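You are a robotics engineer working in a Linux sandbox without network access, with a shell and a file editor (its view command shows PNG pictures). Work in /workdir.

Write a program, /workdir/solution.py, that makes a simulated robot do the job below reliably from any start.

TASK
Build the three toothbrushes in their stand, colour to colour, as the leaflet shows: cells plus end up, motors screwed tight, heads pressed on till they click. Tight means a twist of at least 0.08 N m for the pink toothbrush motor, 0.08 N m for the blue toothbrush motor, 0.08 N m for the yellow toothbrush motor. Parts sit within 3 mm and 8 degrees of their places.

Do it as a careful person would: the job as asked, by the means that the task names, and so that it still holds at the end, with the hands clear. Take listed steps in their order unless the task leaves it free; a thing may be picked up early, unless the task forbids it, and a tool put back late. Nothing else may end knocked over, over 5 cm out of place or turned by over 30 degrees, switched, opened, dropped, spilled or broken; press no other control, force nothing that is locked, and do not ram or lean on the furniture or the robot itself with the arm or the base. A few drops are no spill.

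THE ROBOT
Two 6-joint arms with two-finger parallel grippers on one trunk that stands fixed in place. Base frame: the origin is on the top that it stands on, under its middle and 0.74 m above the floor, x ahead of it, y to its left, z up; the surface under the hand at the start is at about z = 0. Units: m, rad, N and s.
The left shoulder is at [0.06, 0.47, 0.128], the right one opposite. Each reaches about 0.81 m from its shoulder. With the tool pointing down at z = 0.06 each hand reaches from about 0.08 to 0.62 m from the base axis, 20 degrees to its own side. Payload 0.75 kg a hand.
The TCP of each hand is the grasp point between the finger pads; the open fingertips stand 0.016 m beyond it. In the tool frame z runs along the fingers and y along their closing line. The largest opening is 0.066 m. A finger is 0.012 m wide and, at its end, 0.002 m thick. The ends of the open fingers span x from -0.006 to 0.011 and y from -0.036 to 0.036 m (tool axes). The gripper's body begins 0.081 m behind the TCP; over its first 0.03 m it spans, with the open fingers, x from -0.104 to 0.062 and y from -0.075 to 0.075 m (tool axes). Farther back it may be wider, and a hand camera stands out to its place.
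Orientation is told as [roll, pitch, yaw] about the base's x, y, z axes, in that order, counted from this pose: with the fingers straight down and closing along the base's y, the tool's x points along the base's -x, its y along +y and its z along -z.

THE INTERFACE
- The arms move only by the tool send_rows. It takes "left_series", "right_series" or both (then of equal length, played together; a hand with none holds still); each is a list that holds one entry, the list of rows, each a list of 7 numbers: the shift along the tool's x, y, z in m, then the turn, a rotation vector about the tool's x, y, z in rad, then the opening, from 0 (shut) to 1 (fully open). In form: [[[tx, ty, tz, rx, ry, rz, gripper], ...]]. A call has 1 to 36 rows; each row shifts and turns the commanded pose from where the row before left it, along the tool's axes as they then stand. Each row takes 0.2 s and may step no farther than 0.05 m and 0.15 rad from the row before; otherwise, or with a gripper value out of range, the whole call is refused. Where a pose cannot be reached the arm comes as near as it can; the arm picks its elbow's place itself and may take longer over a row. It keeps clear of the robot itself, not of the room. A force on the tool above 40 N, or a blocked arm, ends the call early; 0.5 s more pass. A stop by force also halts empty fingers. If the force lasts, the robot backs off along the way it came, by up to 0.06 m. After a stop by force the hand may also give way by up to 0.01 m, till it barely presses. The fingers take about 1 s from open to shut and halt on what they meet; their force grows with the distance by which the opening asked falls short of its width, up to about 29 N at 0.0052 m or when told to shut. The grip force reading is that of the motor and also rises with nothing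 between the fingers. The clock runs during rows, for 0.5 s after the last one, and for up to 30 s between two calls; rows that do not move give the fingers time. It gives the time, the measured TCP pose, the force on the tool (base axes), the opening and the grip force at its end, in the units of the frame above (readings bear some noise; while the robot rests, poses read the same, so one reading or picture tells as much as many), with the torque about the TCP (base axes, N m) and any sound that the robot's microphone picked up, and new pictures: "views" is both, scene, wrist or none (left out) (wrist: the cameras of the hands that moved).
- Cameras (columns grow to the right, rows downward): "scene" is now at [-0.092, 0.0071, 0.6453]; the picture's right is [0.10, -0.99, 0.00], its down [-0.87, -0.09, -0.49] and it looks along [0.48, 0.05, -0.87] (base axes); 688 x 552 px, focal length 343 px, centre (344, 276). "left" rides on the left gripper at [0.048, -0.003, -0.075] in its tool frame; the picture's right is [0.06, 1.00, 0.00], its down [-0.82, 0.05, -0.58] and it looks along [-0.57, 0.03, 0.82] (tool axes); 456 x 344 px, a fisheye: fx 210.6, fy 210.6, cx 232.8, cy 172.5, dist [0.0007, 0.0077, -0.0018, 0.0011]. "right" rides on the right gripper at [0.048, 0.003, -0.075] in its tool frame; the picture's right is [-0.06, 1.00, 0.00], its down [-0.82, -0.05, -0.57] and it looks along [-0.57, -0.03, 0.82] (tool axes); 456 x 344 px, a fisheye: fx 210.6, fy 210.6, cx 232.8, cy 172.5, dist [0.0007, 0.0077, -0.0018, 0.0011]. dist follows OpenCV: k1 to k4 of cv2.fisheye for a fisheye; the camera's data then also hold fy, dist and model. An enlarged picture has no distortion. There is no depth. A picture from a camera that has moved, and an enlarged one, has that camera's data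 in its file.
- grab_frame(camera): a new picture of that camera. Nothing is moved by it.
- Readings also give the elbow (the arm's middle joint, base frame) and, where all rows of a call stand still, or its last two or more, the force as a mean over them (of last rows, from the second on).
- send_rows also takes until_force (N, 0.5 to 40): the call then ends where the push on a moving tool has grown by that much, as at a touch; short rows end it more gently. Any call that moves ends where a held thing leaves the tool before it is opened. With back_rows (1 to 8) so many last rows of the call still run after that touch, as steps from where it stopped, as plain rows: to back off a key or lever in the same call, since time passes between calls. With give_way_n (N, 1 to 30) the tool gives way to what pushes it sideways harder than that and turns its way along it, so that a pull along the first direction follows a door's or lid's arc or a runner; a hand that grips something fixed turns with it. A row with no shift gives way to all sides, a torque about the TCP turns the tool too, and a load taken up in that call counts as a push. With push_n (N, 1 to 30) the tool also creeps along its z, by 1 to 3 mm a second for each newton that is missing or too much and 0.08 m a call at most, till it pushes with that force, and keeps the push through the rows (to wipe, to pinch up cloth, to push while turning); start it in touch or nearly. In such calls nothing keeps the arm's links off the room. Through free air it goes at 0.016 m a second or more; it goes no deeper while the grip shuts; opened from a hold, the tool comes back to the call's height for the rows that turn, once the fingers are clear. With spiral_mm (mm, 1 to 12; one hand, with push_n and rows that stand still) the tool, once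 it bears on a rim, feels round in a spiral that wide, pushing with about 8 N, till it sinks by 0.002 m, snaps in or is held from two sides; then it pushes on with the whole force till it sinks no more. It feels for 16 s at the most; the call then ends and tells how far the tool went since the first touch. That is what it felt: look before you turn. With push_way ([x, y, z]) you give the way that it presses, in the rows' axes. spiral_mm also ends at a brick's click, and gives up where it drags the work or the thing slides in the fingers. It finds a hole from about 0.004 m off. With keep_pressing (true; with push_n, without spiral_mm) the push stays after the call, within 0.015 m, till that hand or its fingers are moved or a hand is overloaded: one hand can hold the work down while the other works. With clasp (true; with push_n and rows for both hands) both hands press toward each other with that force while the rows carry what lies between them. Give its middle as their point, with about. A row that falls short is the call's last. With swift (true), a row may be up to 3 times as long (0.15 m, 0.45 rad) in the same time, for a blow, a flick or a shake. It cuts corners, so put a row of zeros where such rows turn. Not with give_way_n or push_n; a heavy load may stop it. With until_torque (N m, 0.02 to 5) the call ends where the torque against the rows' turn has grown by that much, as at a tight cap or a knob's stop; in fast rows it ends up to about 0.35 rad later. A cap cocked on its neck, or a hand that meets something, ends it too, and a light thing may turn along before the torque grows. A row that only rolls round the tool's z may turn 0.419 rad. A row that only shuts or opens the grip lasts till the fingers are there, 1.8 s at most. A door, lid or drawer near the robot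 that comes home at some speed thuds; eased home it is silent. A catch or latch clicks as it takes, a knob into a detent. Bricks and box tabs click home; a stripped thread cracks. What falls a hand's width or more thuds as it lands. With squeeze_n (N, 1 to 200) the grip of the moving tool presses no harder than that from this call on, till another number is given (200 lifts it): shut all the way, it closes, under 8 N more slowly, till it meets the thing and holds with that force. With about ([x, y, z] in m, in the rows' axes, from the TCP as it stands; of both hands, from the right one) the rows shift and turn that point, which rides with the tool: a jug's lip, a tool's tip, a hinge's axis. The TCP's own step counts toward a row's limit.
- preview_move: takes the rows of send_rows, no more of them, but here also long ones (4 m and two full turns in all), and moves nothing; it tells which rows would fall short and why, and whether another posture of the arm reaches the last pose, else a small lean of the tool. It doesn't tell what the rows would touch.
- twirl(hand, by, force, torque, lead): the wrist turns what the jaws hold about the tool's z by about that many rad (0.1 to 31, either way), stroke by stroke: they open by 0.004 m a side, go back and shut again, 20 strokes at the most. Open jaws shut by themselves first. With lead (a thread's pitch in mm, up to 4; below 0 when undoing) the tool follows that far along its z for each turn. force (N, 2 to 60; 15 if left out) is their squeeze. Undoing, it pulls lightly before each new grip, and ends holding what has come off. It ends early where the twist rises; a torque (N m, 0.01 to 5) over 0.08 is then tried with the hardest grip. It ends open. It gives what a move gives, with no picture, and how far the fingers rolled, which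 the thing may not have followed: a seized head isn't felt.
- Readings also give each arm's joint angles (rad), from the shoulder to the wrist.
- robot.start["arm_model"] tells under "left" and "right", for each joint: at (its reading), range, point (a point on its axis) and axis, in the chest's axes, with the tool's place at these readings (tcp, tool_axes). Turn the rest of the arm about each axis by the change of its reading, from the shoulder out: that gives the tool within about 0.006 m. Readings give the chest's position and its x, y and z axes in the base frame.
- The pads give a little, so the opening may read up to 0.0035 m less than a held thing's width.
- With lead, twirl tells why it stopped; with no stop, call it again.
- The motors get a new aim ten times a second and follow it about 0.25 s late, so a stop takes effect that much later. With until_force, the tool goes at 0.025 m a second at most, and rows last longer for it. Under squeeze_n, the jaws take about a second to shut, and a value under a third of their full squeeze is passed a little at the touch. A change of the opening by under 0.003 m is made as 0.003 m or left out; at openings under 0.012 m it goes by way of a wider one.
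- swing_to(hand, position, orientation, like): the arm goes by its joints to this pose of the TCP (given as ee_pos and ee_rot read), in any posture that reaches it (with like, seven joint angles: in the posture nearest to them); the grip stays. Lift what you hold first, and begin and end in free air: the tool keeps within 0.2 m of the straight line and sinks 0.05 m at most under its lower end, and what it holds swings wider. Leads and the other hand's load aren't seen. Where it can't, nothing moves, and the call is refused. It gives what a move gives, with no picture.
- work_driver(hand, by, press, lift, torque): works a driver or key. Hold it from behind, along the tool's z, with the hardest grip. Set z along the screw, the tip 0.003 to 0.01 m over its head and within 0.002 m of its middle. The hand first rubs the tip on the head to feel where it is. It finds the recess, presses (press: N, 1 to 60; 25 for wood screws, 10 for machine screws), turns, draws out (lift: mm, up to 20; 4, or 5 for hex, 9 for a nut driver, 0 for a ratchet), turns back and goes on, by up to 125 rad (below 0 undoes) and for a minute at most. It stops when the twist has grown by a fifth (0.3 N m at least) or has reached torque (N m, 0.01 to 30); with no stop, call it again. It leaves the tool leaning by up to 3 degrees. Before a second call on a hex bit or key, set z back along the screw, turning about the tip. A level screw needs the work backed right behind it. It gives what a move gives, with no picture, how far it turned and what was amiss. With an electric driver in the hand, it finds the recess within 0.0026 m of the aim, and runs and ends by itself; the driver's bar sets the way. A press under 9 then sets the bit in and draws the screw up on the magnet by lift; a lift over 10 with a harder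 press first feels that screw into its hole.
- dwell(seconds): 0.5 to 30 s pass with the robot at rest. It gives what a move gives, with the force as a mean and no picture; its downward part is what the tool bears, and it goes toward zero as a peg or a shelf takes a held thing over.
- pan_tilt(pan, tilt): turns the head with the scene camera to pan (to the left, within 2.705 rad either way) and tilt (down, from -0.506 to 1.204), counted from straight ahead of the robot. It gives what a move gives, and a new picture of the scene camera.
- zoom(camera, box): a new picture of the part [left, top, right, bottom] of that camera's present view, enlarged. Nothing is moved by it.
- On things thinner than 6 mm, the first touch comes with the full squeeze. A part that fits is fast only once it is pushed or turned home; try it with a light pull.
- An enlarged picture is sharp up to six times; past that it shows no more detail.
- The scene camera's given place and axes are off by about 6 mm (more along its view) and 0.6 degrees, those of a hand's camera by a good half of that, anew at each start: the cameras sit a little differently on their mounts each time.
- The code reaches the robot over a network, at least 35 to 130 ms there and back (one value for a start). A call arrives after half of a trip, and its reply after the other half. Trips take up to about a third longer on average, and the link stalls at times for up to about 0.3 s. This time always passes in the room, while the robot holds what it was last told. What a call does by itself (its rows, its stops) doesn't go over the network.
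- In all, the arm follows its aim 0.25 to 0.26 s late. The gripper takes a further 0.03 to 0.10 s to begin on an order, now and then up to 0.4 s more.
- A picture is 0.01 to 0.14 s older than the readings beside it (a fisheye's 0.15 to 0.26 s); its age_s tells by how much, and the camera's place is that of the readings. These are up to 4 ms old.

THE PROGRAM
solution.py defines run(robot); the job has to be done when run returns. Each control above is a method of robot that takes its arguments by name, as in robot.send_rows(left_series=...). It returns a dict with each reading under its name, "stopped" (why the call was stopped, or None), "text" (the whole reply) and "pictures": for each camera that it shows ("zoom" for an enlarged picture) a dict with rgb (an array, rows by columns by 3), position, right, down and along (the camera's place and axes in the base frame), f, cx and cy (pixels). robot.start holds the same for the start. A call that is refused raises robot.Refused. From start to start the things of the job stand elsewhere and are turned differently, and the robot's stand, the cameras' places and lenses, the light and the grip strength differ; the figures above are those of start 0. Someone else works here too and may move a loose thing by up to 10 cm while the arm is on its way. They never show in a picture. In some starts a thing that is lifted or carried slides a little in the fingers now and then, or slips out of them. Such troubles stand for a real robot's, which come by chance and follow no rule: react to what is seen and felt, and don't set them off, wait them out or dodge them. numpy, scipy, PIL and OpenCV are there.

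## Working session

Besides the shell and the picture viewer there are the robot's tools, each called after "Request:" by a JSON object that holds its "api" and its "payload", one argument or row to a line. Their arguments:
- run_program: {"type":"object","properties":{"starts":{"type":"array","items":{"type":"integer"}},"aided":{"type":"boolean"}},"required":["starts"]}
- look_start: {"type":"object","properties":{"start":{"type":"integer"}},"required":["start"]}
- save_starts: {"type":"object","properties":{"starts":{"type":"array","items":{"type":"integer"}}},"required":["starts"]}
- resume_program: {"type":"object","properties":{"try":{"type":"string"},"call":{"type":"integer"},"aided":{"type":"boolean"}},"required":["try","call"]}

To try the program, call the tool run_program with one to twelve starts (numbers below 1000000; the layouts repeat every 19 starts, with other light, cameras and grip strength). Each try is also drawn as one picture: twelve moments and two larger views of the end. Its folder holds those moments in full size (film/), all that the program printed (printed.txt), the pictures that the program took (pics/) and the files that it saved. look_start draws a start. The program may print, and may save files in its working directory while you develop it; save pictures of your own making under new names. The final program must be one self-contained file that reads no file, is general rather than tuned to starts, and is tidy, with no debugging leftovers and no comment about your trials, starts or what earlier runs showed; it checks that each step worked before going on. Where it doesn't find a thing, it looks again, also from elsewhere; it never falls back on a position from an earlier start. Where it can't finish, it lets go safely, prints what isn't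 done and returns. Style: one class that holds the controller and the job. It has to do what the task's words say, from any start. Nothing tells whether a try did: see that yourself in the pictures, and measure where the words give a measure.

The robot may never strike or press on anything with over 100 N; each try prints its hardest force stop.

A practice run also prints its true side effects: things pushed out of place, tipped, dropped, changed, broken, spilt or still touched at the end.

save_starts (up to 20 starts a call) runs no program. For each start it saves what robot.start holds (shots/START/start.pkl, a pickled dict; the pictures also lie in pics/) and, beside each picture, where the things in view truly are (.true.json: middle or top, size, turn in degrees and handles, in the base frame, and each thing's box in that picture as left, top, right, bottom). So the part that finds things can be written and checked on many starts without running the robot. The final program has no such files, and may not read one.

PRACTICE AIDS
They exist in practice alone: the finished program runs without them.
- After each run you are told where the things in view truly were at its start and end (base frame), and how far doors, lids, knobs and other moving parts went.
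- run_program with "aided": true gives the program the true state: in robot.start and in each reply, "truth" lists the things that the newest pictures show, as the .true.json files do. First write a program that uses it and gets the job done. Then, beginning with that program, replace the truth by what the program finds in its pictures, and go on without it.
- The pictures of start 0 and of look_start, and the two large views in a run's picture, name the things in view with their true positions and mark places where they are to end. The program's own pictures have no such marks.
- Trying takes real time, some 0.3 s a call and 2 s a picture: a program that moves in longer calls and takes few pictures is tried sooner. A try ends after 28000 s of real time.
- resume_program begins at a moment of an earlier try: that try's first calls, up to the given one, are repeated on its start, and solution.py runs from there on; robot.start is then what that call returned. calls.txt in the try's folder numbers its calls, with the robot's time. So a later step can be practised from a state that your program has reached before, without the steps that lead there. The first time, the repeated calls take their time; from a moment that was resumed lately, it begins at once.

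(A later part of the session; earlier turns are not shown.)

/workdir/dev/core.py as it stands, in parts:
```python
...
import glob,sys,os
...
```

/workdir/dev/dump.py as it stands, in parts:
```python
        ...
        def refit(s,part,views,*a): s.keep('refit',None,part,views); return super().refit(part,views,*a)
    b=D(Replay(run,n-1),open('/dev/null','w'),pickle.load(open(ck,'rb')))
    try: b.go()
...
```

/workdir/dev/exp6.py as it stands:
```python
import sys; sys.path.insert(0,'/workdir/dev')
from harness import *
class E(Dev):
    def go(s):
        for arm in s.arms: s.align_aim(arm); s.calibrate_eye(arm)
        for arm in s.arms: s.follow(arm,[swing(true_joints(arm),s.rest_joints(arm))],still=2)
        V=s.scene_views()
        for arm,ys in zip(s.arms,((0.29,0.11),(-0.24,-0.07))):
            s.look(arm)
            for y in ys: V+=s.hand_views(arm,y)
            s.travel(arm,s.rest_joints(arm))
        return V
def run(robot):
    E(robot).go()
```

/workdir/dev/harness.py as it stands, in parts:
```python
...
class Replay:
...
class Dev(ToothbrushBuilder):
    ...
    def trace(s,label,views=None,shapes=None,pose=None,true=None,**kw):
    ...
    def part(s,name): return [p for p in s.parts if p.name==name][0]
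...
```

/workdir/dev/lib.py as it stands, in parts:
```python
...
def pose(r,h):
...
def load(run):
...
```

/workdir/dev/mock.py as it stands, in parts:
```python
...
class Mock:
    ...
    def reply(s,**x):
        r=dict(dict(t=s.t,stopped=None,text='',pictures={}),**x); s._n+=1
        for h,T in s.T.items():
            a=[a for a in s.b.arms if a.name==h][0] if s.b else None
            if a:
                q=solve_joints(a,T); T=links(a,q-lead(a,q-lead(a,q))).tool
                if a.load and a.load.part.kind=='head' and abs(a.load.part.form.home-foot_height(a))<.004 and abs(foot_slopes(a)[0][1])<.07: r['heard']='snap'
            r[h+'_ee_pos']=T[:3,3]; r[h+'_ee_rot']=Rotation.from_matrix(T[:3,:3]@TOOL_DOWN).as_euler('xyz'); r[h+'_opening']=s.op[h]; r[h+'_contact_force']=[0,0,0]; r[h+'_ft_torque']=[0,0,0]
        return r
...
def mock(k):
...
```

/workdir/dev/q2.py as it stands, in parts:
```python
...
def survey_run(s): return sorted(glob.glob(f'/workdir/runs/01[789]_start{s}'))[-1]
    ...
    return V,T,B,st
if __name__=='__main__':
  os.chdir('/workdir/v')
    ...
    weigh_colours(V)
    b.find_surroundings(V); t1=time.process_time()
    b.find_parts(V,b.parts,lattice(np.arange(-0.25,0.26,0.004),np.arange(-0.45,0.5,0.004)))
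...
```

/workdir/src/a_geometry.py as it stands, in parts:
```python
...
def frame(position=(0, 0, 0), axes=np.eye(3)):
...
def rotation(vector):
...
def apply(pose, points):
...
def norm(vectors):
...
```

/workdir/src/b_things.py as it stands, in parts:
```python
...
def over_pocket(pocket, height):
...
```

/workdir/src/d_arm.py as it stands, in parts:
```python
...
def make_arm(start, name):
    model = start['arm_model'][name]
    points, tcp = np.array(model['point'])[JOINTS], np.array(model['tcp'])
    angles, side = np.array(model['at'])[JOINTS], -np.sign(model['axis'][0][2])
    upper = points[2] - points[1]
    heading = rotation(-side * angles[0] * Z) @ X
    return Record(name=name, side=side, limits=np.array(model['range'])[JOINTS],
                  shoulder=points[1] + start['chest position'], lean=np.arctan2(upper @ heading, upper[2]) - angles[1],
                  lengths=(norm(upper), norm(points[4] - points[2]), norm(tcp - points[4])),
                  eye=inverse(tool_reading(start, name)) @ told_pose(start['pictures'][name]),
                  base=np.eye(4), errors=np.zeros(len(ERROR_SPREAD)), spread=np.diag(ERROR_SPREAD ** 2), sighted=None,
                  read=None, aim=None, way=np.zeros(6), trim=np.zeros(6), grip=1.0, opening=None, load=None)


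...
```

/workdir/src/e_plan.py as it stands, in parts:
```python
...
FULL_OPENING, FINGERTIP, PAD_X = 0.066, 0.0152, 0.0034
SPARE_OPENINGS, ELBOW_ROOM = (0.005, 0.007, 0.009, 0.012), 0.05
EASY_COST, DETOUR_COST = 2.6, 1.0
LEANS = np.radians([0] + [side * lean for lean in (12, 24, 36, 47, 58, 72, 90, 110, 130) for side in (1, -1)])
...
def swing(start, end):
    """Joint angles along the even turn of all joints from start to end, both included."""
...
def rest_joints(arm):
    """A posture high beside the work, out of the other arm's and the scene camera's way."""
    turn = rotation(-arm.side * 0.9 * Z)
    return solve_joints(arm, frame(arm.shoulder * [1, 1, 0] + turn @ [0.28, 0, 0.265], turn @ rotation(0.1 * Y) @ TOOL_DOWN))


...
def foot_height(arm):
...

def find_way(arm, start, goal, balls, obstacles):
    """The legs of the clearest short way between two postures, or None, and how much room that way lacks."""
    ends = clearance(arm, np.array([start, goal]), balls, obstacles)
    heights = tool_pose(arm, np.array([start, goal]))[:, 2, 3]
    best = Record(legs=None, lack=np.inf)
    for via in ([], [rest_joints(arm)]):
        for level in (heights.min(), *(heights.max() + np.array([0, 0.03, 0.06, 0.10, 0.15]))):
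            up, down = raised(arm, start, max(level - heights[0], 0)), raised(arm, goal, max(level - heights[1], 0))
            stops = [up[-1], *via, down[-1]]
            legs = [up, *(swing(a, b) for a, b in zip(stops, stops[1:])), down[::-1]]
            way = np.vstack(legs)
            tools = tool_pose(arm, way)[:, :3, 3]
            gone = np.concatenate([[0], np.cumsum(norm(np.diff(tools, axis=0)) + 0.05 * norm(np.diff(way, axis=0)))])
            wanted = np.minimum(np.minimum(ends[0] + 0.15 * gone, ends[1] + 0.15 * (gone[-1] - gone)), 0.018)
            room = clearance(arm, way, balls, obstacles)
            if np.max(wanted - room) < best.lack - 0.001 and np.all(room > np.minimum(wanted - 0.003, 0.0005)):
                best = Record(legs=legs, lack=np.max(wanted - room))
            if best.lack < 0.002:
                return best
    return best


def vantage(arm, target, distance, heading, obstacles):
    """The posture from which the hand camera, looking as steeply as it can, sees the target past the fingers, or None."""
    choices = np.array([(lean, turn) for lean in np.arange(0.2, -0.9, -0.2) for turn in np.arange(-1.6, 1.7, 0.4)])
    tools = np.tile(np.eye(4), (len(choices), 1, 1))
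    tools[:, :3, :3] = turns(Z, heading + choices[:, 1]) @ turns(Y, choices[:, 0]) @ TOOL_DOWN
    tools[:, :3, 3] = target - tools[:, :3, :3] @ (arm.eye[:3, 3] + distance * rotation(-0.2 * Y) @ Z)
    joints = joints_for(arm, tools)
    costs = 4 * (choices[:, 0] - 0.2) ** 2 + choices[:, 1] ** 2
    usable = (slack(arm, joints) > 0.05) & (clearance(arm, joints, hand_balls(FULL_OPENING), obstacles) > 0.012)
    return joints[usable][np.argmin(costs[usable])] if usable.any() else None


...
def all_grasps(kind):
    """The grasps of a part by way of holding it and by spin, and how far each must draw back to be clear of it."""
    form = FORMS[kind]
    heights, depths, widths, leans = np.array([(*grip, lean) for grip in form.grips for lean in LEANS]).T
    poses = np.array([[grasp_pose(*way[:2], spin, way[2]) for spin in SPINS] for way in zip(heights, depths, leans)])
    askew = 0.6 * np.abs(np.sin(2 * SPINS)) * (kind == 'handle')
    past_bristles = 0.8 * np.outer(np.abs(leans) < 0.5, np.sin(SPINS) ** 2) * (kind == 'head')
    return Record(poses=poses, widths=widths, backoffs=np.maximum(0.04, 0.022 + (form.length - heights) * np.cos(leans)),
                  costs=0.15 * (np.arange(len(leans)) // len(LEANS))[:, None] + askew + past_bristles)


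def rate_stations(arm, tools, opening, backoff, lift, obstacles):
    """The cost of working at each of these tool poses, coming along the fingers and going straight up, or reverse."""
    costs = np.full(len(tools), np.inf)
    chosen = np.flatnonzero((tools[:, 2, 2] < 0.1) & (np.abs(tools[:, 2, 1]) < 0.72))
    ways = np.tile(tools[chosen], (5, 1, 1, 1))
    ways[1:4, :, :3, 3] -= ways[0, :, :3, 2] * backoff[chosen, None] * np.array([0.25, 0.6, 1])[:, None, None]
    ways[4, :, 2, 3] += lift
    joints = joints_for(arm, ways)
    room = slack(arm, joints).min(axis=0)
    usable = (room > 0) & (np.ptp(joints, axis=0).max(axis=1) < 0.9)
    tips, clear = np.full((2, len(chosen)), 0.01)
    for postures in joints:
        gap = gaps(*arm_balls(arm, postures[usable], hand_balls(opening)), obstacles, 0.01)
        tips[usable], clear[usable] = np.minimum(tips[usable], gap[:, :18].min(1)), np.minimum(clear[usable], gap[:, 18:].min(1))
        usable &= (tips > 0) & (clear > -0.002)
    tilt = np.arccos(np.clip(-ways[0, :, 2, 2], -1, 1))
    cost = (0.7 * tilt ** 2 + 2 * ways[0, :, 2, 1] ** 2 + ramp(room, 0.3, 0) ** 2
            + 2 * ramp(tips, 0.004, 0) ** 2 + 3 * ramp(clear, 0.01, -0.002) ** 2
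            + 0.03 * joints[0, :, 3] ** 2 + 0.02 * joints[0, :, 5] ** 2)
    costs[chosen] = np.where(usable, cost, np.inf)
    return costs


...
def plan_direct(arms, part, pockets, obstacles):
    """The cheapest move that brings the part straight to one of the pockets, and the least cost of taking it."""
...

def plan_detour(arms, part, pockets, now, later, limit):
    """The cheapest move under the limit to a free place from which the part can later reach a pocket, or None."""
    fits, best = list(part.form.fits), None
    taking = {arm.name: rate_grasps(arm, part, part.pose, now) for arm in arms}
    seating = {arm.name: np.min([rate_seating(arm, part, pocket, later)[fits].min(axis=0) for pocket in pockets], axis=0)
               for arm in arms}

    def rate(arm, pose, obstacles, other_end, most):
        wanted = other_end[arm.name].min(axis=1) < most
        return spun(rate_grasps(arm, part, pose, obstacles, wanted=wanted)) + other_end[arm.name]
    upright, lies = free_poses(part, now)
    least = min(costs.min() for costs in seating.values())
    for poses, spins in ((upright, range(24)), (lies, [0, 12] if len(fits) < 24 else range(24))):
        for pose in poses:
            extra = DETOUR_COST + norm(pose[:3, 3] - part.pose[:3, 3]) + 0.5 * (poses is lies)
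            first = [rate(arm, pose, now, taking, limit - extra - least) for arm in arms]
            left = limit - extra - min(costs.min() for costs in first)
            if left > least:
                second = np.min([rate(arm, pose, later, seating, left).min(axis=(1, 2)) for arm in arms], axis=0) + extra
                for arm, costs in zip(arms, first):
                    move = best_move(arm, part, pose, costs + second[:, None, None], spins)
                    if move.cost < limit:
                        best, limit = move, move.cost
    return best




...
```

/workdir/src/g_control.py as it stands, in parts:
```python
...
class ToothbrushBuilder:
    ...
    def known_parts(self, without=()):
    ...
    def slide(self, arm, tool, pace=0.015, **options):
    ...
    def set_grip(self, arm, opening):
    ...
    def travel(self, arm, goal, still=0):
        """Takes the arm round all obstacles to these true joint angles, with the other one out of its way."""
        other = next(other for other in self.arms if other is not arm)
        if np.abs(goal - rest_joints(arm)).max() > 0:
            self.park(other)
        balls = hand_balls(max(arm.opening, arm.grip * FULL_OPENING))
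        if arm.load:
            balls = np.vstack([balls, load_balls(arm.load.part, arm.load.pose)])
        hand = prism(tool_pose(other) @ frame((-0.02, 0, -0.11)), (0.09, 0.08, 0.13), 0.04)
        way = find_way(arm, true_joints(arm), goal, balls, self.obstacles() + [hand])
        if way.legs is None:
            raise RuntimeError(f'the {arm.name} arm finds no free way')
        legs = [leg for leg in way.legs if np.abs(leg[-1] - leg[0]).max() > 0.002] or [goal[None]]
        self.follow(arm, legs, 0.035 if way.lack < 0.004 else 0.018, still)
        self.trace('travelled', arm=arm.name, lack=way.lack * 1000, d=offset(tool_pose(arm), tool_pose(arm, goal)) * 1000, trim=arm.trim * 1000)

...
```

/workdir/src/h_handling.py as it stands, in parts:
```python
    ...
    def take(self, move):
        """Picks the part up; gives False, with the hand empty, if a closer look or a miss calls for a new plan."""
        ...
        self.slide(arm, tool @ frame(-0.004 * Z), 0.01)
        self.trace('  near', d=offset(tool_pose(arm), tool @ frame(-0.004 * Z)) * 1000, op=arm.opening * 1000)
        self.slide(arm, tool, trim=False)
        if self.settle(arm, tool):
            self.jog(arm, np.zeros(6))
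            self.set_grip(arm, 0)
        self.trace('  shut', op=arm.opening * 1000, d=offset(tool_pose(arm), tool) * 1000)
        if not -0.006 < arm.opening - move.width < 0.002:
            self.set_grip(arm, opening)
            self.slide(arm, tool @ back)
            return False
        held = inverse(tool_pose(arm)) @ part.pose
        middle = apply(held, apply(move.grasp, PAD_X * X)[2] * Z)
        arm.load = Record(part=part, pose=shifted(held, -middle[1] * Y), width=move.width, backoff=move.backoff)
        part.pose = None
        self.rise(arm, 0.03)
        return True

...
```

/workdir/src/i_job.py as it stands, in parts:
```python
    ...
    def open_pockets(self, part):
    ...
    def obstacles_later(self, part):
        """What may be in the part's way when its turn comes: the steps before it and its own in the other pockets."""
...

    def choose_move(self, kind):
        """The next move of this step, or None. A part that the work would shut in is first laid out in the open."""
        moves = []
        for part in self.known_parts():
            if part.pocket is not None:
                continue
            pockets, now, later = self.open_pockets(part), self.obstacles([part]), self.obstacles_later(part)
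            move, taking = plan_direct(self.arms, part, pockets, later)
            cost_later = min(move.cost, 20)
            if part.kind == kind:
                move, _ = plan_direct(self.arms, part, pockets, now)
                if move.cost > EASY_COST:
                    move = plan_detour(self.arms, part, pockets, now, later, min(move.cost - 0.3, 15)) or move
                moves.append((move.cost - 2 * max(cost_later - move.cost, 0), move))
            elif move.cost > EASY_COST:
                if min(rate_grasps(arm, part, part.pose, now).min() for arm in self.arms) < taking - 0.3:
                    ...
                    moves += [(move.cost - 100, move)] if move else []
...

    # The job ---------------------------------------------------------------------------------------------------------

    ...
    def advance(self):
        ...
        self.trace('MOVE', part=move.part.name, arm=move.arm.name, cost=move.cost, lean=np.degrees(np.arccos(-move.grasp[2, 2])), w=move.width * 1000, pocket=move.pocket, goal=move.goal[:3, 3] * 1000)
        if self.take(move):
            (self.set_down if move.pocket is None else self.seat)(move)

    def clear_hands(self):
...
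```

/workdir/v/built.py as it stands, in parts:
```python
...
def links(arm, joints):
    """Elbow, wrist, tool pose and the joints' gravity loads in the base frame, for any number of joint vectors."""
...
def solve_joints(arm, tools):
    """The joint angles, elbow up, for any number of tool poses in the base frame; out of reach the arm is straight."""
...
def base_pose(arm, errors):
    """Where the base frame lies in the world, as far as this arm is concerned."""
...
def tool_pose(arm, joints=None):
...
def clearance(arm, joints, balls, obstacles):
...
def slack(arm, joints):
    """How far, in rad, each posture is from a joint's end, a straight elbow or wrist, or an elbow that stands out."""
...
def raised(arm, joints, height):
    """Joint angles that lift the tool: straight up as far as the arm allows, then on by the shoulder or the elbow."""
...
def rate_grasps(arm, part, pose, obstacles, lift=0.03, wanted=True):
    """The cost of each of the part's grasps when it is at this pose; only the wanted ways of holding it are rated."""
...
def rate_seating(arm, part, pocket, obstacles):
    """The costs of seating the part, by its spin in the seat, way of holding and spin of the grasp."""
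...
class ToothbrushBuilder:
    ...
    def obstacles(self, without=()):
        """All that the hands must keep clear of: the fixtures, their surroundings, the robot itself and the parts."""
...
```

```bash
cd /workdir; tail -25 v/mock_0.txt | cut -c1-200; grep MOVE v/mock_9.txt | tail -3; cat > dev/w1.py <<'EOF'
import sys; K=int(sys.argv[1]); sys.argv=['x','full']
exec(open('/workdir/dev/mock.py').read())
orig=core.find_way
def fw(arm,start,goal,balls,obstacles):
    r=orig(arm,start,goal,balls,obstacles)
    if r.legs is None:
        pickle.dump((arm,start,goal,balls,obstacles),open('/workdir/v/noway.pkl','wb'))
        print('start',start,'goal',goal,'ends',1000*clearance(arm,np.array([start,goal]),balls,obstacles),slack(arm,np.array([start,goal])))
        print(tool_pose(arm,start),tool_pose(arm,goal))
        for h in(.03,.06,.1,.15,.2): print(h,len(raised(arm,start,h)),len(raised(arm,goal,h)),1000*clearance(arm,raised(arm,start,h),balls,obstacles).min(),1000*clearance(arm,raised(arm,goal,h),balls,obstacles).min())
    return r
core.find_way=fw
mock(K)
EOF
export OMP_NUM_THREADS=1; python3 dev/w1.py 9
```

```text
 979.4 #344   homed log=[0.] d=[-0. -0. -0.]
 981.6 #345   near d=[-0. -0. -0. -0.  0.  0.] op=26
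 982.4 #346   homed log=[0.] d=[-0. -0. -0.]
 984.0 #348   shut op=12.5 d=[ 0.  0. -0. -0. -0. -0.]
 989.2 #350 travelled arm=right lack=0.25 d=[ 0.  0. -0. -0.  0. -0.] trim=[ 0.  0.  0. -0.  0.  0.]
 989.2 #350 look arm=right hits=100 share=0.9 d=[0. 0. 0. 0. 0. 0.]
 989.2 #350 load part=blue head hits=100 share=0.9 d=[ 0.  0.  0. -0. -0. -0.]
 989.2 #350 stack top=blue ring hits=100 share=0.9 at=[ -0.  -0. 155.] axis=[ 0. -0.]
 989.2 #350   room room=[3.5] slack=[0.6]
 990.0 #351   homed log=[0.] d=[0. 0. 0.]
 990.8 #352   sunk at=[  0.1   0.3 165.3] F=[0. 0. 0.]
 991.6 #353   lower f=3 d=[ 0.5 -0.6  8.3] F=[0. 0. 0.] click=False
 992.4 #354   lower f=3 d=[ 0.5 -0.6  2.9] F=[0. 0. 0.] click=False
 993.2 #355 EXTRA x={'stopped': None, 'heard': 'snap'}
 993.2 #355   lower f=3 d=[ 0.4 -0.7 -2.6] F=[0. 0. 0.] click=True
 994.8 #357   opened d=[0. 0. 0. 0. 0. 0.] foot=[  0.4  -0.7 148.9]
 997.2 #358 look arm=right hits=100 share=0.9 d=[0. 0. 0. 0. 0. 0.]
 997.2 #358 refit part=blue head hits=100 share=0.9 d=[0. 0. 0. 0. 0. 0.]
1000.0 #359 travelled arm=right lack=1.25 d=[-0. -0.  0.  0. -0.  0.] trim=[ 0.  0.  0. -0. -0.  0.]
1000.0 #359 look arm=right hits=100 share=0.9 d=[0. 0. 0. 0. 0. 0.]
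1000.0 #359 refit part=blue head hits=100 share=0.9 d=[0. 0. 0. 0. 0. 0.]
1003.4 #360 travelled arm=right lack=-5.59 d=[-0. -0.  0.  0. -0. -0.] trim=[ 0.  0.  0. -0. -0.  0.]
1003.4 #360 look arm=right hits=100 share=0.9 d=[0. 0. 0. 0. 0. 0.]
1003.4 #360 refit part=blue head hits=100 share=0.9 d=[0. 0. 0. 0. 0. 0.]
1003.4 #360 TROUBLE why=the blue head is not in its seat
 613.4 #224 MOVE part=pink motor arm=left cost=1.05 lean=47 w=25 pocket=0 goal=[ 0. 62. 94.]
 815.8 #261 MOVE part=yellow ring arm=right cost=0.545 lean=0 w=18 pocket=2 goal=[  0. -62. 149.]
 839.2 #279 MOVE part=pink ring arm=right cost=1.51 lean=12 w=18 pocket=0 goal=[  0.  62. 149.]
start [ 1.6402 -0.0358  2.2797  0.0639  0.6982 -0.2601] goal [ 1.3734  0.6395  0.7309 -0.0126  1.5438  0.0404] ends [23.2316 -7.1304] [0.3225 0.285 ]
[[ 0.2532 -0.9659 -0.0535 -0.1499]
 [-0.9448 -0.2588  0.2007 -0.1676]
 [-0.2077 -0.0003 -0.9782  0.048 ]
 [ 0.      0.      0.      1.    ]] [[-0.2522 -0.9659  0.0583 -0.0001]
 [-0.9403  0.2589  0.221   0.0611]
 [-0.2286  0.0009 -0.9735  0.1994]
 [ 0.      0.      0.      1.    ]]
0.03 4 4 23.23159338657372 -7.130360912129857
0.06 7 7 23.23159338657372 -7.130360912129857
0.1 11 11 23.23159338657372 -7.130360912129857
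0.15 16 15 23.23159338657372 -7.130360912129857
0.2 21 20 23.23159338657372 -7.130360912129857
Trouble: the right arm finds no free way
9 t=851 calls=287 pics=102 cpu=35 done=10 moves=13 worst=[1.7  2.47 4.03 4.44]
```

```bash
cd /workdir; python3 - <<'EOF'
def sub(path, old, new, count=1):
    s=open(path).read()
    assert old in s, (path, old[:60])
    open(path,'w').write(s.replace(old,new,count))
sub('/workdir/src/e_plan.py','''    turn = rotation(-arm.side * 0.9 * Z)
    return solve_joints(arm, frame(arm.shoulder * [1, 1, 0] + turn @ [0.28, 0, 0.265], turn @ rotation(0.1 * Y) @ TOOL_DOWN))
''','''    position = arm.shoulder * [1, 1, 0] + rotation(-arm.side * 0.5 * Z) @ [0.26, 0, 0.275]
    return solve_joints(arm, frame(position, rotation(-arm.side * 1.1 * Z) @ rotation(0.1 * Y) @ TOOL_DOWN))
''')
sub('/workdir/dev/mock.py',"abs(a.load.part.form.home-foot_height(a))<.004 and","abs(a.load.part.form.home-foot_height(a))<.007 and")
EOF
export OMP_NUM_THREADS=1; python3 - <<'EOF'
import sys; sys.path.insert(0,'/workdir/dev')
from harness import *
st=pickle.load(open('v/state_9.pkl','rb'))
for a in st['arms']:
    q=rest_joints(a); print(q,slack(a,q),links(a,q).elbow,links(a,q).tool[:3,3])
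EOF
(python3 dev/mock.py full 0 1 2 3 4 5 6 7 8 > v/m_a.txt 2>&1 & python3 dev/mock.py full 9 10 11 12 13 14 15 16 17 18 > v/m_b.txt 2>&1; wait) ; cat v/m_a.txt v/m_b.txt
```

```text
[ 0.5407 -0.2632  1.6983 -0.0543  1.7911 -0.5689] 0.12881257348510408 [0.0423 0.4806 0.4331] [0.2881 0.3453 0.275 ]
[ 0.5407 -0.263   1.6977 -0.0543  1.7915 -0.5689] 0.12890732544848654 [ 0.0423 -0.4806  0.4331] [ 0.2881 -0.3453  0.275 ]
All three toothbrushes are built.
0 t=1024 calls=373 pics=130 cpu=48 done=15 moves=17 worst=[2.75 2.95 3.91 3.93]
Trouble: the left arm finds no free way
1 t=171 calls=116 pics=40 cpu=46 done=5 moves=7 worst=[0.876 3.01  4.32  6.53 ]
Trouble: the left arm finds no free way
2 t=987 calls=367 pics=130 cpu=46 done=14 moves=18 worst=[1.61 2.56 4.05 4.13]
All three toothbrushes are built.
3 t=1020 calls=387 pics=136 cpu=52 done=15 moves=18 worst=[2.51 2.85 3.53 6.37]
All three toothbrushes are built.
4 t=1012 calls=371 pics=130 cpu=41 done=15 moves=17 worst=[1.55 1.72 2.86 3.09]
All three toothbrushes are built.
5 t=1047 calls=389 pics=136 cpu=59 done=15 moves=18 worst=[2.4  2.95 4.16 6.6 ]
Trouble: the left arm finds no free way
6 t=976 calls=349 pics=124 cpu=55 done=13 moves=17 worst=[2.82 3.73 5.68 6.91]
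Trouble: the right arm finds no free way
7 t=935 calls=328 pics=114 cpu=56 done=12 moves=15 worst=[2.63 3.14 3.31 4.08]
Trouble: the right arm finds no free way
8 t=828 calls=287 pics=102 cpu=36 done=11 moves=13 worst=[1.88 2.36 3.99 4.93]
All three toothbrushes are built.
9 t=1019 calls=384 pics=136 cpu=45 done=15 moves=18 worst=[2.9  3.2  4.03 4.44]
Trouble: the right arm finds no free way
10 t=976 calls=352 pics=124 cpu=45 done=13 moves=17 worst=[2.53 2.81 3.17 4.7 ]
Trouble: no ring is found within reach
11 t=885 calls=298 pics=106 cpu=52 done=11 moves=13 worst=[1.93 3.11 3.22 7.87]
All three toothbrushes are built.
12 t=1074 calls=403 pics=142 cpu=58 done=15 moves=19 worst=[2.72 3.12 3.62 4.79]
All three toothbrushes are built.
13 t=978 calls=367 pics=130 cpu=42 done=15 moves=17 worst=[2.19 2.23 2.5  6.53]
All three toothbrushes are built.
14 t=994 calls=357 pics=124 cpu=35 done=15 moves=16 worst=[1.47 2.11 2.71 3.6 ]
All three toothbrushes are built.
15 t=965 calls=355 pics=124 cpu=38 done=15 moves=16 worst=[1.07 1.41 3.12 3.22]
All three toothbrushes are built.
16 t=973 calls=351 pics=124 cpu=71 done=15 moves=16 worst=[1.5  1.6  2.53 2.65]
Trouble: the left arm finds no free way
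17 t=969 calls=365 pics=130 cpu=60 done=14 moves=18 worst=[2.68 3.52 4.2  4.23]
Trouble: the left arm finds no free way
18 t=970 calls=363 pics=130 cpu=59 done=14 moves=18 worst=[1.33 2.59 3.15 3.94]
```

```bash
cd /workdir; export OMP_NUM_THREADS=1; python3 - <<'EOF'
s=open('dev/w1.py').read()
s=s.replace("open('/workdir/v/noway.pkl','wb')","open(f'/workdir/v/noway_{K}.pkl','wb')")
s=s.replace("        print(tool_pose(arm,start),tool_pose(arm,goal))\n","        print(tool_pose(arm,start)[:3,2:].T.ravel(),tool_pose(arm,goal)[:3,2:].T.ravel(),arm.load and arm.load.part.name)\n")
s=s.replace("        for h in(.03","        if 0:\n          for h in(.03")
open('dev/w1.py','w').write(s)
EOF
(for k in 1 2 6 7; do python3 dev/w1.py $k; done > v/m_a.txt 2>&1 & for k in 8 10 17 18; do python3 dev/w1.py $k; done > v/m_b.txt 2>&1; wait) ; cat v/m_a.txt v/m_b.txt | grep -v Trouble
```

```text
start [ 1.7898  0.0848  2.0111 -0.8313  1.3575 -1.0483] goal [ 2.1333  0.5359  1.7475 -0.7473  1.5137  2.4516] ends [30.     25.3544] [0.434  0.5028]
[ 0.7314 -0.     -0.682  -0.0414  0.062   0.136 ] [ 0.8012  0.021  -0.598  -0.1832  0.0349  0.0419] None
1 t=171 calls=116 pics=40 cpu=65 done=5 moves=7 worst=[0.876 3.01  4.32  6.53 ]
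start [ 0.5407 -0.2633  1.6989 -0.0543  1.7905 -0.5689] goal [ 1.9553  0.7631  1.0142 -0.6155  1.1667  1.3512] ends [30.     10.0847] [0.1289 0.3586]
[-0.0388  0.0805 -0.996   0.1131  0.3793  0.2747] [ 0.4156 -0.4156 -0.809  -0.2321 -0.0879  0.0803] None
2 t=987 calls=367 pics=130 cpu=66 done=14 moves=18 worst=[1.61 2.56 4.05 4.13]
start [ 0.5407 -0.2632  1.6983 -0.0543  1.791  -0.5689] goal [ 1.9459  0.7431  1.0336 -0.6149  1.1614  1.3562] ends [30.     11.3784] [0.1288 0.3787]
[-0.0328  0.0872 -0.9956  0.1109  0.3732  0.2742] [ 0.4156 -0.4156 -0.809  -0.2321 -0.0879  0.0803] None
6 t=976 calls=349 pics=124 cpu=73 done=13 moves=17 worst=[2.82 3.73 5.68 6.91]
start [ 1.5961  0.0985  2.1768 -0.7185  1.0995 -1.0167] goal [ 1.9086  1.006   0.7051 -0.6462  1.3563 -1.6436] ends [14.0194 17.2   ] [0.4535 0.1158]
[ 0.5757 -0.0707 -0.8146 -0.0085 -0.1894  0.0622] [ 0.509   0.2939 -0.809  -0.207   0.116   0.0373] pink head
7 t=935 calls=328 pics=114 cpu=69 done=12 moves=15 worst=[2.63 3.14 3.31 4.08]
start [ 1.0211 -0.3647  2.5264 -0.0142  0.9822 -0.286 ] goal [ 1.3306  0.331   1.2226 -0.011   1.567   0.0157] ends [6.1048 5.5926] [0.0203 0.5321]
[-0.0005 -0.0002 -1.     -0.0083 -0.2746  0.0618] [ 0.0064  0.0256 -0.9997  0.0006  0.0016  0.1991] blue ring
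8 t=828 calls=287 pics=102 cpu=42 done=11 moves=13 worst=[1.88 2.36 3.99 4.93]
start [1.4268 0.9039 0.6243 0.4144 1.5668 1.6991] goal [ 0.5407 -0.2631  1.6982 -0.0543  1.791  -0.5689] ends [14.7883 30.    ] [0.1783 0.1289]
[-0.3929  0.1053 -0.9135 -0.1222  0.1499  0.0975] [-0.0456 -0.0832 -0.9955  0.1028 -0.3127  0.2728] None
10 t=976 calls=352 pics=124 cpu=64 done=13 moves=17 worst=[2.53 2.81 3.17 4.7 ]
start [ 0.5407 -0.263   1.698  -0.0543  1.7912 -0.5689] goal [ 1.4721  0.7769  0.7928  0.1935  1.4933 -1.1407] ends [30.     11.7419] [0.1289 0.3448]
[-0.0401  0.0802 -0.996   0.1039  0.3722  0.2735] [-0.1801 -0.104  -0.9781 -0.1107 -0.0718  0.1068] None
17 t=969 calls=365 pics=130 cpu=79 done=14 moves=18 worst=[2.68 3.52 4.2  4.23]
start [ 0.5407 -0.2631  1.6984 -0.0543  1.7908 -0.5689] goal [ 1.4773  0.7475  0.8405  0.2017  1.4665 -1.1333] ends [30.   10.04] [0.1289 0.3742]
[-0.0312  0.0877 -0.9957  0.1105  0.3661  0.2762] [-0.1801 -0.104  -0.9781 -0.1107 -0.0718  0.1068] None
18 t=970 calls=363 pics=130 cpu=67 done=14 moves=18 worst=[1.33 2.59 3.15 3.94]
```

```bash
cd /workdir; for k in 0 2 3 6 7 9 10 11 12 17; do echo "== $k"; grep MOVE v/mock_$k.txt | tail -7 | sed -E 's/^ *[0-9.]+ #[0-9]+ MOVE part=//' | cut -c1-110; done
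```

```text
== 0
yellow ring arm=right cost=0.525 lean=0 w=18 pocket=2 goal=[  0. -62. 149.]
pink ring arm=right cost=1.69 lean=12 w=18 pocket=0 goal=[  0.  62. 149.]
blue ring arm=left cost=2.95 lean=12 w=18 pocket=1 goal=[  0.   0. 149.]
pink head arm=right cost=2.59 lean=36 w=14 pocket=None goal=[-66. -40.  14.]
pink head arm=left cost=0.397 lean=12 w=14 pocket=0 goal=[  0.   62.  155.5]
blue head arm=right cost=0.931 lean=36 w=14 pocket=1 goal=[  0.    0.  155.5]
yellow head arm=right cost=0.854 lean=36 w=14 pocket=2 goal=[  0.  -62.  155.5]
== 2
pink ring arm=left cost=0.819 lean=0 w=18 pocket=0 goal=[  0.  62. 149.]
blue ring arm=right cost=1.61 lean=12 w=18 pocket=1 goal=[  0.   0. 149.]
yellow ring arm=right cost=1.61 lean=0 w=18 pocket=2 goal=[  0. -62. 149.]
blue head arm=right cost=0.7 lean=24 w=14 pocket=1 goal=[  0.    0.  155.5]
pink head arm=right cost=2.56 lean=24 w=14 pocket=None goal=[-200. -120.    0.]
yellow head arm=right cost=0.84 lean=24 w=14 pocket=2 goal=[  0.  -62.  155.5]
pink head arm=left cost=0.867 lean=36 w=14 pocket=0 goal=[  0.   62.  155.5]
== 3
yellow ring arm=right cost=0.69 lean=0 w=18 pocket=2 goal=[  0. -62. 149.]
pink ring arm=right cost=1.14 lean=24 w=18 pocket=0 goal=[  0.  62. 149.]
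blue ring arm=right cost=1.86 lean=47 w=18 pocket=1 goal=[  0.   0. 149.]
pink head arm=right cost=2.51 lean=36 w=14 pocket=None goal=[-66. -80.  14.]
pink head arm=left cost=0.55 lean=12 w=14 pocket=0 goal=[  0.   62.  155.5]
blue head arm=right cost=0.854 lean=36 w=14 pocket=1 goal=[  0.    0.  155.5]
yellow head arm=right cost=0.842 lean=36 w=14 pocket=2 goal=[  0.  -62.  155.5]
== 6
yellow motor arm=right cost=3.73 lean=90 w=8 pocket=2 goal=[  0. -62.  94.]
blue ring arm=right cost=1.39 lean=12 w=18 pocket=1 goal=[  0.   0. 149.]
yellow ring arm=right cost=1.42 lean=12 w=18 pocket=2 goal=[  0. -62. 149.]
pink ring arm=right cost=1.84 lean=36 w=18 pocket=0 goal=[  0.  62. 149.]
blue head arm=right cost=0.71 lean=24 w=14 pocket=1 goal=[  0.    0.  155.5]
pink head arm=right cost=2.82 lean=24 w=14 pocket=None goal=[-200. -120.    0.]
pink head arm=left cost=0.846 lean=36 w=14 pocket=0 goal=[  0.   62.  155.5]
== 7
blue motor arm=right cost=1.06 lean=47 w=25 pocket=1 goal=[ 0.  0. 94.]
pink motor arm=left cost=1.04 lean=47 w=25 pocket=0 goal=[ 0. 62. 94.]
yellow motor arm=right cost=2.63 lean=90 w=25 pocket=2 goal=[  0. -62.  94.]
yellow ring arm=right cost=0.717 lean=0 w=18 pocket=2 goal=[  0. -62. 149.]
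pink ring arm=left cost=0.899 lean=12 w=18 pocket=0 goal=[  0.  62. 149.]
blue ring arm=right cost=1.11 lean=12 w=18 pocket=1 goal=[  0.   0. 149.]
pink head arm=right cost=3.31 lean=36 w=14 pocket=None goal=[-200.  120.    0.]
== 9
yellow ring arm=right cost=0.545 lean=0 w=18 pocket=2 goal=[  0. -62. 149.]
pink ring arm=right cost=1.51 lean=12 w=18 pocket=0 goal=[  0.  62. 149.]
blue ring arm=right cost=3.2 lean=0 w=18 pocket=1 goal=[  0.   0. 149.]
blue head arm=right cost=1.01 lean=24 w=14 pocket=1 goal=[  0.    0.  155.5]
pink head arm=right cost=2.9 lean=24 w=14 pocket=None goal=[-125.  120.    0.]
pink head arm=left cost=0.5 lean=12 w=14 pocket=0 goal=[  0.   62.  155.5]
yellow head arm=right cost=0.698 lean=24 w=14 pocket=2 goal=[  0.  -62.  155.5]
== 10
yellow motor arm=right cost=2.29 lean=72 w=25 pocket=2 goal=[  0. -62.  94.]
pink ring arm=left cost=0.296 lean=0 w=18 pocket=0 goal=[  0.  62. 149.]
yellow ring arm=right cost=1.44 lean=12 w=18 pocket=2 goal=[  0. -62. 149.]
blue ring arm=right cost=2.53 lean=0 w=18 pocket=1 goal=[  0.   0. 149.]
blue head arm=right cost=0.695 lean=24 w=14 pocket=1 goal=[  0.    0.  155.5]
pink head arm=right cost=2.81 lean=24 w=14 pocket=None goal=[-160.  160.    0.]
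pink head arm=left cost=0.54 lean=12 w=14 pocket=0 goal=[  0.   62.  155.5]
== 11
dry cell arm=left cost=0.517 lean=12 w=14 pocket=1 goal=[ 0.  0. 60.]
dry cell arm=left cost=3.22 lean=47 w=14 pocket=2 goal=[  0. -62.  60.]
yellow motor arm=right cost=0.0411 lean=0 w=25 pocket=2 goal=[  0. -62.  94.]
pink motor arm=right cost=0.122 lean=12 w=25 pocket=0 goal=[ 0. 62. 94.]
blue motor arm=right cost=1.38 lean=47 w=25 pocket=1 goal=[ 0.  0. 94.]
pink ring arm=right cost=0.738 lean=8.54e-07 w=18 pocket=0 goal=[  0.  62. 149.]
blue ring arm=right cost=0.983 lean=8.54e-07 w=18 pocket=1 goal=[  0.   0. 149.]
== 12
blue ring arm=right cost=0.649 lean=0 w=18 pocket=1 goal=[  0.   0. 149.]
pink ring arm=right cost=1.35 lean=0 w=18 pocket=0 goal=[  0.  62. 149.]
yellow ring arm=right cost=1.38 lean=0 w=18 pocket=2 goal=[  0. -62. 149.]
blue head arm=right cost=0.679 lean=24 w=14 pocket=1 goal=[  0.    0.  155.5]
pink head arm=right cost=2.72 lean=24 w=14 pocket=None goal=[-160.  160.    0.]
pink head arm=left cost=0.553 lean=12 w=14 pocket=0 goal=[  0.   62.  155.5]
yellow head arm=right cost=0.825 lean=24 w=14 pocket=2 goal=[  0.  -62.  155.5]
== 17
pink ring arm=right cost=0.626 lean=0 w=18 pocket=0 goal=[  0.  62. 149.]
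blue ring arm=right cost=0.713 lean=0 w=18 pocket=1 goal=[  0.   0. 149.]
yellow ring arm=right cost=4.23 lean=90 w=18 pocket=2 goal=[  0. -62. 149.]
blue head arm=right cost=0.698 lean=24 w=14 pocket=1 goal=[  0.    0.  155.5]
pink head arm=right cost=2.68 lean=36 w=14 pocket=None goal=[-125.  -80.    0.]
yellow head arm=right cost=0.726 lean=24 w=14 pocket=2 goal=[  0.  -62.  155.5]
pink head arm=left cost=0.899 lean=12 w=14 pocket=0 goal=[  0.   62.  155.5]
```

```bash
cd /workdir; export OMP_NUM_THREADS=1; cat > dev/p4.py <<'EOF'
import sys; sys.path.insert(0,'/workdir/dev')
from harness import *
from q2 import survey_run
import itertools
def setup(k):
    R=Replay(survey_run(k)); b=Dev(R,open('/dev/null','w')); st=pickle.load(open(f'/workdir/v/state_{k}.pkl','rb'))
    b.surroundings=st['surroundings']; b.covers=st['covers']
    for a,o in zip(b.arms,st['arms']): a.base,a.errors,a.spread=o.base,o.errors,o.spread
    for p,o in zip(b.parts,st['parts']): p.pose=o.pose
    return b
def put(b,p,pocket): p.pose=over_pocket(pocket,p.form.home); p.pocket=pocket; p.done=True
if __name__=='__main__':
  for k in map(int,sys.argv[1:]):
    b=setup(k)
    for i,p in enumerate(b.parts[:12]): put(b,p,i%3)
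    H=b.parts[12:]; P0=[h.pose for h in H]
    print('==',k,base_pose(b.arms[1],b.arms[1].errors)[:3,3]*1000,[round(h.pose[1,3]*1000) for h in H])
    for done in ([],[1],[2],[1,2]):
        for h,p0 in zip(H,P0): h.pose,h.pocket=p0,None
        for j in done: put(b,H[j],j)
        out=[]
        for a in b.arms:
            now=b.obstacles([H[0]]); t=rate_grasps(a,H[0],H[0].pose,now); s=rate_seating(a,H[0],0,now)[0]; c=t+s
            w,sp=np.unravel_index(np.argmin(c),c.shape)
            out.append(f'{a.name} take={t.min():.2f} seat={s.min():.2f} both={c.min():.2f} ({t[w,sp]:.2f}+{s[w,sp]:.2f} grip={w//len(LEANS)} lean={np.degrees(LEANS[w%len(LEANS)]):.0f} spin={sp*15})')
        print(done,*out)
EOF
python3 dev/p4.py 2 7 0 1 15
```

```text
== 2 [-177.6791   28.2762    0.8112] [-191, -247, -135]
[] left take=inf seat=0.16 both=inf (inf+0.16 grip=0 lean=0 spin=0) right take=0.49 seat=0.36 both=3.84 (2.12+1.71 grip=0 lean=12 spin=270)
[1] left take=inf seat=0.33 both=inf (inf+1.42 grip=0 lean=0 spin=0) right take=0.26 seat=1.08 both=3.57 (1.86+1.71 grip=0 lean=12 spin=270)
[2] left take=inf seat=0.16 both=inf (inf+0.16 grip=0 lean=0 spin=0) right take=0.25 seat=0.36 both=4.33 (2.24+2.09 grip=1 lean=12 spin=270)
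[1, 2] left take=inf seat=0.33 both=inf (inf+1.42 grip=0 lean=0 spin=0) right take=0.12 seat=1.08 both=3.13 (0.89+2.24 grip=1 lean=-12 spin=15)
== 7 [-178.9537  -21.4329   -0.0154] [-190, -247, -135]
[] left take=inf seat=0.14 both=inf (inf+0.14 grip=0 lean=0 spin=0) right take=0.53 seat=0.40 both=4.53 (2.44+2.10 grip=0 lean=12 spin=270)
[1] left take=inf seat=0.31 both=inf (inf+1.41 grip=0 lean=0 spin=0) right take=0.29 seat=1.74 both=3.51 (1.41+2.10 grip=0 lean=12 spin=270)
[2] left take=inf seat=0.14 both=inf (inf+0.14 grip=0 lean=0 spin=0) right take=0.24 seat=0.62 both=5.86 (2.44+3.43 grip=0 lean=12 spin=270)
[1, 2] left take=inf seat=0.31 both=inf (inf+1.41 grip=0 lean=0 spin=0) right take=0.10 seat=1.74 both=4.84 (1.41+3.43 grip=0 lean=12 spin=270)
== 0 [-221.4943  -21.9786    3.0938] [-191, -247, -135]
[] left take=inf seat=0.14 both=inf (inf+0.14 grip=0 lean=0 spin=0) right take=0.37 seat=0.40 both=4.18 (2.74+1.44 grip=1 lean=24 spin=270)
[1] left take=inf seat=0.31 both=inf (inf+1.40 grip=0 lean=0 spin=0) right take=0.26 seat=2.09 both=3.65 (1.56+2.09 grip=1 lean=24 spin=270)
[2] left take=1.56 seat=0.14 both=2.12 (1.56+0.56 grip=0 lean=-36 spin=330) right take=0.25 seat=0.49 both=inf (inf+inf grip=0 lean=0 spin=0)
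[1, 2] left take=1.56 seat=0.31 both=2.12 (1.56+0.56 grip=0 lean=-36 spin=330) right take=0.07 seat=2.38 both=inf (0.07+inf grip=0 lean=0 spin=0)
== 1 [-180.8634  -66.5263    0.0719] [-191, -247, -135]
[] left take=inf seat=0.14 both=inf (inf+0.14 grip=0 lean=0 spin=0) right take=0.37 seat=0.40 both=4.70 (2.75+1.95 grip=0 lean=24 spin=270)
[1] left take=inf seat=0.31 both=inf (inf+1.40 grip=0 lean=0 spin=0) right take=0.29 seat=2.63 both=4.10 (1.47+2.63 grip=1 lean=24 spin=270)
[2] left take=0.57 seat=0.14 both=1.05 (0.57+0.48 grip=0 lean=-36 spin=210) right take=0.26 seat=0.62 both=inf (inf+inf grip=0 lean=0 spin=0)
[1, 2] left take=2.73 seat=0.31 both=3.33 (2.73+0.60 grip=1 lean=12 spin=150) right take=0.07 seat=inf both=inf (0.07+inf grip=0 lean=0 spin=0)
== 15 [-281.8881  -63.8647   -2.0528] [-191, -247, -135]
[] left take=1.23 seat=0.13 both=1.92 (1.43+0.49 grip=1 lean=36 spin=180) right take=0.38 seat=0.40 both=1.72 (1.00+0.72 grip=1 lean=47 spin=210)
[1] left take=1.23 seat=0.32 both=1.92 (1.43+0.49 grip=1 lean=36 spin=180) right take=0.26 seat=1.58 both=2.16 (0.58+1.58 grip=0 lean=47 spin=195)
[2] left take=0.35 seat=0.13 both=0.74 (0.40+0.34 grip=0 lean=-24 spin=345) right take=0.21 seat=0.62 both=1.72 (1.00+0.72 grip=1 lean=47 spin=210)
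[1, 2] left take=0.35 seat=0.32 both=0.74 (0.40+0.34 grip=0 lean=-24 spin=345) right take=0.08 seat=1.58 both=2.16 (0.58+1.58 grip=0 lean=47 spin=195)
```

```bash
cd /workdir; export OMP_NUM_THREADS=1; python3 - <<'EOF'
def sub(path, old, new, count=1):
    s=open(path).read()
    assert old in s, (path, old[:60])
    open(path,'w').write(s.replace(old,new,count))
E='/workdir/src/e_plan.py'
sub(E,"SPARE_OPENINGS, ELBOW_ROOM = (0.005, 0.007, 0.009, 0.012), 0.05","SPARE_OPENINGS, ELBOW_ROOM = (0.005, 0.007, 0.009, 0.012, 0.016), 0.05")
sub(E,"past_bristles = 0.8 *","past_bristles = 0.15 *")
s=open(E).read()
a=s.index("def find_way("); b=s.index("def vantage(")
s=s[:a]+'''def way_choices(arm, start, goal):
    """Ways to try: how high to rise from the start, the postures to pass, and from how high to come down to the goal."""
    heights = tool_pose(arm, np.array([start, goal]))[:, 2, 3]
    levels = [heights.min(), *(heights.max() + np.array([0, 0.03, 0.06, 0.10])), *np.arange(heights.max() + 0.15, 0.35, 0.05)]
    for via in ([], [rest_joints(arm)]):
        for level in levels:
            yield max(level - heights[0], 0), via, max(level - heights[1], 0)
    chance = np.random.default_rng(0)
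    for count in range(400):
        via = [start + share * (goal - start) + chance.normal([0, -0.2, 0, 0, 0, 0], [0.15, 0.25, 0.3, 0.3, 0.3, 0.6])
               for share in np.sort(chance.random(1 + count % 2))]
        if slack(arm, np.array(via)).min() > 0:
            yield 0.25 * chance.random() ** 2, via, 0.25 * chance.random() ** 2


def find_way(arm, start, goal, balls, obstacles):
    """The legs of the clearest short way between two postures, or None, and how much room that way lacks."""
    ends = clearance(arm, np.array([start, goal]), balls, obstacles)
    best = Record(legs=None, lack=np.inf)
    for count, (rise, via, fall) in enumerate(way_choices(arm, start, goal)):
        if best.lack < 0.002 + 0.00005 * count:
            break
        up, down = raised(arm, start, rise), raised(arm, goal, fall)
        stops = [up[-1], *via, down[-1]]
        legs = [up, *(swing(a, b) for a, b in zip(stops, stops[1:])), down[::-1]]
        way = np.vstack(legs)
        tools = tool_pose(arm, way)[:, :3, 3]
        gone = np.concatenate([[0], np.cumsum(norm(np.diff(tools, axis=0)) + 0.05 * norm(np.diff(way, axis=0)))])
        wanted = np.minimum(np.minimum(ends[0] + 0.15 * gone, ends[1] + 0.15 * (gone[-1] - gone)), 0.018)
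        room = clearance(arm, way, balls, obstacles)
        if np.max(wanted - room) < best.lack - 0.001 and np.all(room > np.minimum(wanted - 0.003, 0.0005)):
            best = Record(legs=legs, lack=np.max(wanted - room), count=count)
    return best


'''+s[b:]
s=s.replace('''    costs[chosen] = np.where(usable, cost, np.inf)
''','''    for failed in arm.shunned:
        cost += 2 * np.exp(-np.sum(((ways[0] - failed)[:, :3] / [0.4, 0.4, 0.4, 0.02]) ** 2, axis=(1, 2)))
    costs[chosen] = np.where(usable, cost, np.inf)
''')
s=s.replace("extra = DETOUR_COST + norm(","extra = detour_cost(part) + norm(")
s=s.replace('''def plan_detour(''','''def detour_cost(part):
    """What it costs to set the part down on its way; a head stands badly on its own."""
    return 3.0 if part.kind == 'head' else 1.0


def plan_detour(''').replace("EASY_COST, DETOUR_COST = 2.6, 1.0","EASY_COST = 2.6")
open(E,'w').write(s)
sub('/workdir/src/d_arm.py',"opening=None, load=None)","opening=None, load=None,\n                  shunned=[])")
sub('/workdir/src/h_handling.py','''            self.set_grip(arm, opening)
            self.slide(arm, tool @ back)
''','''            arm.shunned.insert(0, tool)
            self.set_grip(arm, opening)
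            self.slide(arm, tool @ back)
''')
I='/workdir/src/i_job.py'
s=open(I).read()
a=s.index("    def choose_move("); b=s.index("    # The job ----")
s=s[:a]+'''    def best_order(self, parts):
        """The cost of seating the parts in their best order, and the first move of that order."""
        best = Record(cost=np.inf if parts else 0, move=None)
        for part in parts:
            move, taking = plan_direct(self.arms, part, self.open_pockets(part), self.obstacles([part]))
            pose, part.pose, part.pocket = part.pose, over_pocket(move.pocket, part.form.home), move.pocket
            rest = self.best_order([other for other in parts if other is not part])
            part.pose, part.pocket = pose, None
            cost = min(move.cost, taking + detour_cost(part) + 2, 30) ** 2 + 0.95 * rest.cost
            if cost < best.cost:
                best = Record(cost=cost, move=move)
        return best

    def detour(self, move):
        """A cheaper move for the same part by way of a free place, or None."""
        part = move.part
        return plan_detour(self.arms, part, self.open_pockets(part), self.obstacles([part]), self.obstacles_later(part),
                           min(move.cost - 0.3, 15))

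    def choose_move(self, kind):
        """The next move of this step, or None. A part that the work would shut in is first laid out in the open."""
        loose = [part for part in self.known_parts() if part.pocket is None]
        for part in loose:
            if part.kind != kind:
                move, taking = plan_direct(self.arms, part, self.open_pockets(part), self.obstacles_later(part))
                now = self.obstacles([part])
                if move.cost > EASY_COST and min(rate_grasps(arm, part, part.pose, now).min() for arm in self.arms) < taking - 0.3:
                    move = self.detour(move)
                    if move:
                        return move
        move = self.best_order([part for part in loose if part.kind == kind]).move
        if move and move.cost > EASY_COST:
            move = self.detour(move) or move
        return move if move and np.isfinite(move.cost) else None

'''+s[b:]
s=s.replace('''        if self.take(move):
            (self.set_down if move.pocket is None else self.seat)(move)
''','''        move.arm.shunned += [move.part.pose @ move.grasp, move.goal @ move.grasp]
        if self.take(move):
            (self.set_down if move.pocket is None else self.seat)(move)
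        del move.arm.shunned[-2:]
''')
open(I,'w').write(s)
sub('/workdir/src/g_control.py',"self.trace('travelled', arm=arm.name, lack=way.lack * 1000,","self.trace('travelled', arm=arm.name, lack=way.lack * 1000, n=way.count,")
EOF
cat > dev/w2.py <<'EOF'
import sys; sys.path.insert(0,'/workdir/dev')
from harness import *
for f in sorted(glob.glob('/workdir/v/noway_*.pkl')):
    arm,start,goal,balls,obs=pickle.load(open(f,'rb')); t=time.time(); r=find_way(arm,start,goal,balls,obs); print(f[-8:],r.lack*1000,getattr(r,'count',None),round(time.time()-t,1))
EOF
python3 dev/w2.py; python3 dev/mock.py full 11; grep MOVE v/mock_11.txt | cut -c1-130
```

```text
ay_1.pkl 0.9243089598780161 20 0.1
y_10.pkl 3.6935691067174687 31 0.3
y_17.pkl 5.98604526074243 90 0.8
y_18.pkl 8.77662455088926 32 1.2
ay_2.pkl inf None 3.1
ay_6.pkl inf None 2.9
ay_7.pkl inf None 4.2
ay_8.pkl 8.039920826107197 73 1.0
Trouble: no ring is found within reach
11 t=870 calls=295 pics=106 cpu=55 done=11 moves=13 worst=[1.93 3.02 3.12 7.81]
   7.8 #5 MOVE part=dry cell arm=right cost=7.81 lean=110 w=14 pocket=None goal=[-182.3 -142.3    7. ]
  31.6 #20 MOVE part=blue motor arm=right cost=3.12 lean=90 w=25 pocket=None goal=[-119.  -120.    12.6]
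  57.2 #35 MOVE part=pink handle arm=right cost=0.00145 lean=0 w=26 pocket=0 goal=[ 0. 62. 26.]
  82.2 #53 MOVE part=yellow handle arm=left cost=0.109 lean=12 w=26 pocket=2 goal=[  0. -62.  26.]
 110.4 #72 MOVE part=blue handle arm=left cost=1.93 lean=47 w=26 pocket=1 goal=[ 0.  0. 26.]
 147.0 #92 MOVE part=dry cell arm=left cost=0.489 lean=12 w=14 pocket=0 goal=[ 0. 62. 60.]
 171.2 #111 MOVE part=dry cell arm=left cost=0.303 lean=0 w=14 pocket=1 goal=[ 0.  0. 60.]
 193.4 #130 MOVE part=dry cell arm=right cost=3.02 lean=47 w=14 pocket=2 goal=[  0. -62.  60.]
 223.8 #150 MOVE part=blue motor arm=right cost=1.05 lean=47 w=25 pocket=1 goal=[ 0.  0. 94.]
 424.6 #187 MOVE part=yellow motor arm=right cost=0.0411 lean=0 w=25 pocket=2 goal=[  0. -62.  94.]
 613.6 #223 MOVE part=pink motor arm=right cost=0.151 lean=12 w=25 pocket=0 goal=[ 0. 62. 94.]
 813.6 #260 MOVE part=pink ring arm=right cost=0.739 lean=8.54e-07 w=18 pocket=0 goal=[  0.  62. 149.]
 842.8 #278 MOVE part=blue ring arm=right cost=0.984 lean=8.54e-07 w=18 pocket=1 goal=[  0.   0. 149.]
```

```bash
cd /workdir; export OMP_NUM_THREADS=1; python3 - <<'EOF'
import sys; sys.path.insert(0,'/workdir/dev')
from p4 import *
b=setup(11)
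r=b.part('yellow ring'); print(r.pose)
for i,p in enumerate(b.parts[:9]): put(b,p,i%3)
obs=b.obstacles([r]); a=b.arms[1]
print(rate_grasps(a,r,r.pose,obs).min())
for i,o in enumerate(obs):
    c=rate_grasps(a,r,r.pose,obs[:i]+obs[i+1:]).min()
    if np.isfinite(c): print(i,o.centre,o.half,c)
print(base_pose(a,a.errors)[:3,3], apply(base_pose(a,a.errors),a.shoulder))
EOF
python3 dev/truth.py | sed -n 12p | cut -c150-
```

```text
[[ 1.     -0.     -0.0001 -0.0251]
 [ 0.      1.     -0.0001 -0.2885]
 [ 0.0001  0.0001  1.      0.0002]
 [ 0.      0.      0.      1.    ]]
inf
0 [0. 0. 0.] [0.095 0.28  0.014] 2.533308774099448
28 [-0.1217 -0.4396  0.085 ] [0.08  0.08  0.085] 3.1733322232087313
[-0.183   0.0303 -0.0011] [-0.1217 -0.4396  0.1272]
55) yM(60,-191,55) bR(122,-268,4;-71/180) pR(-160,-168,4) yR(-25,-289,4)
```

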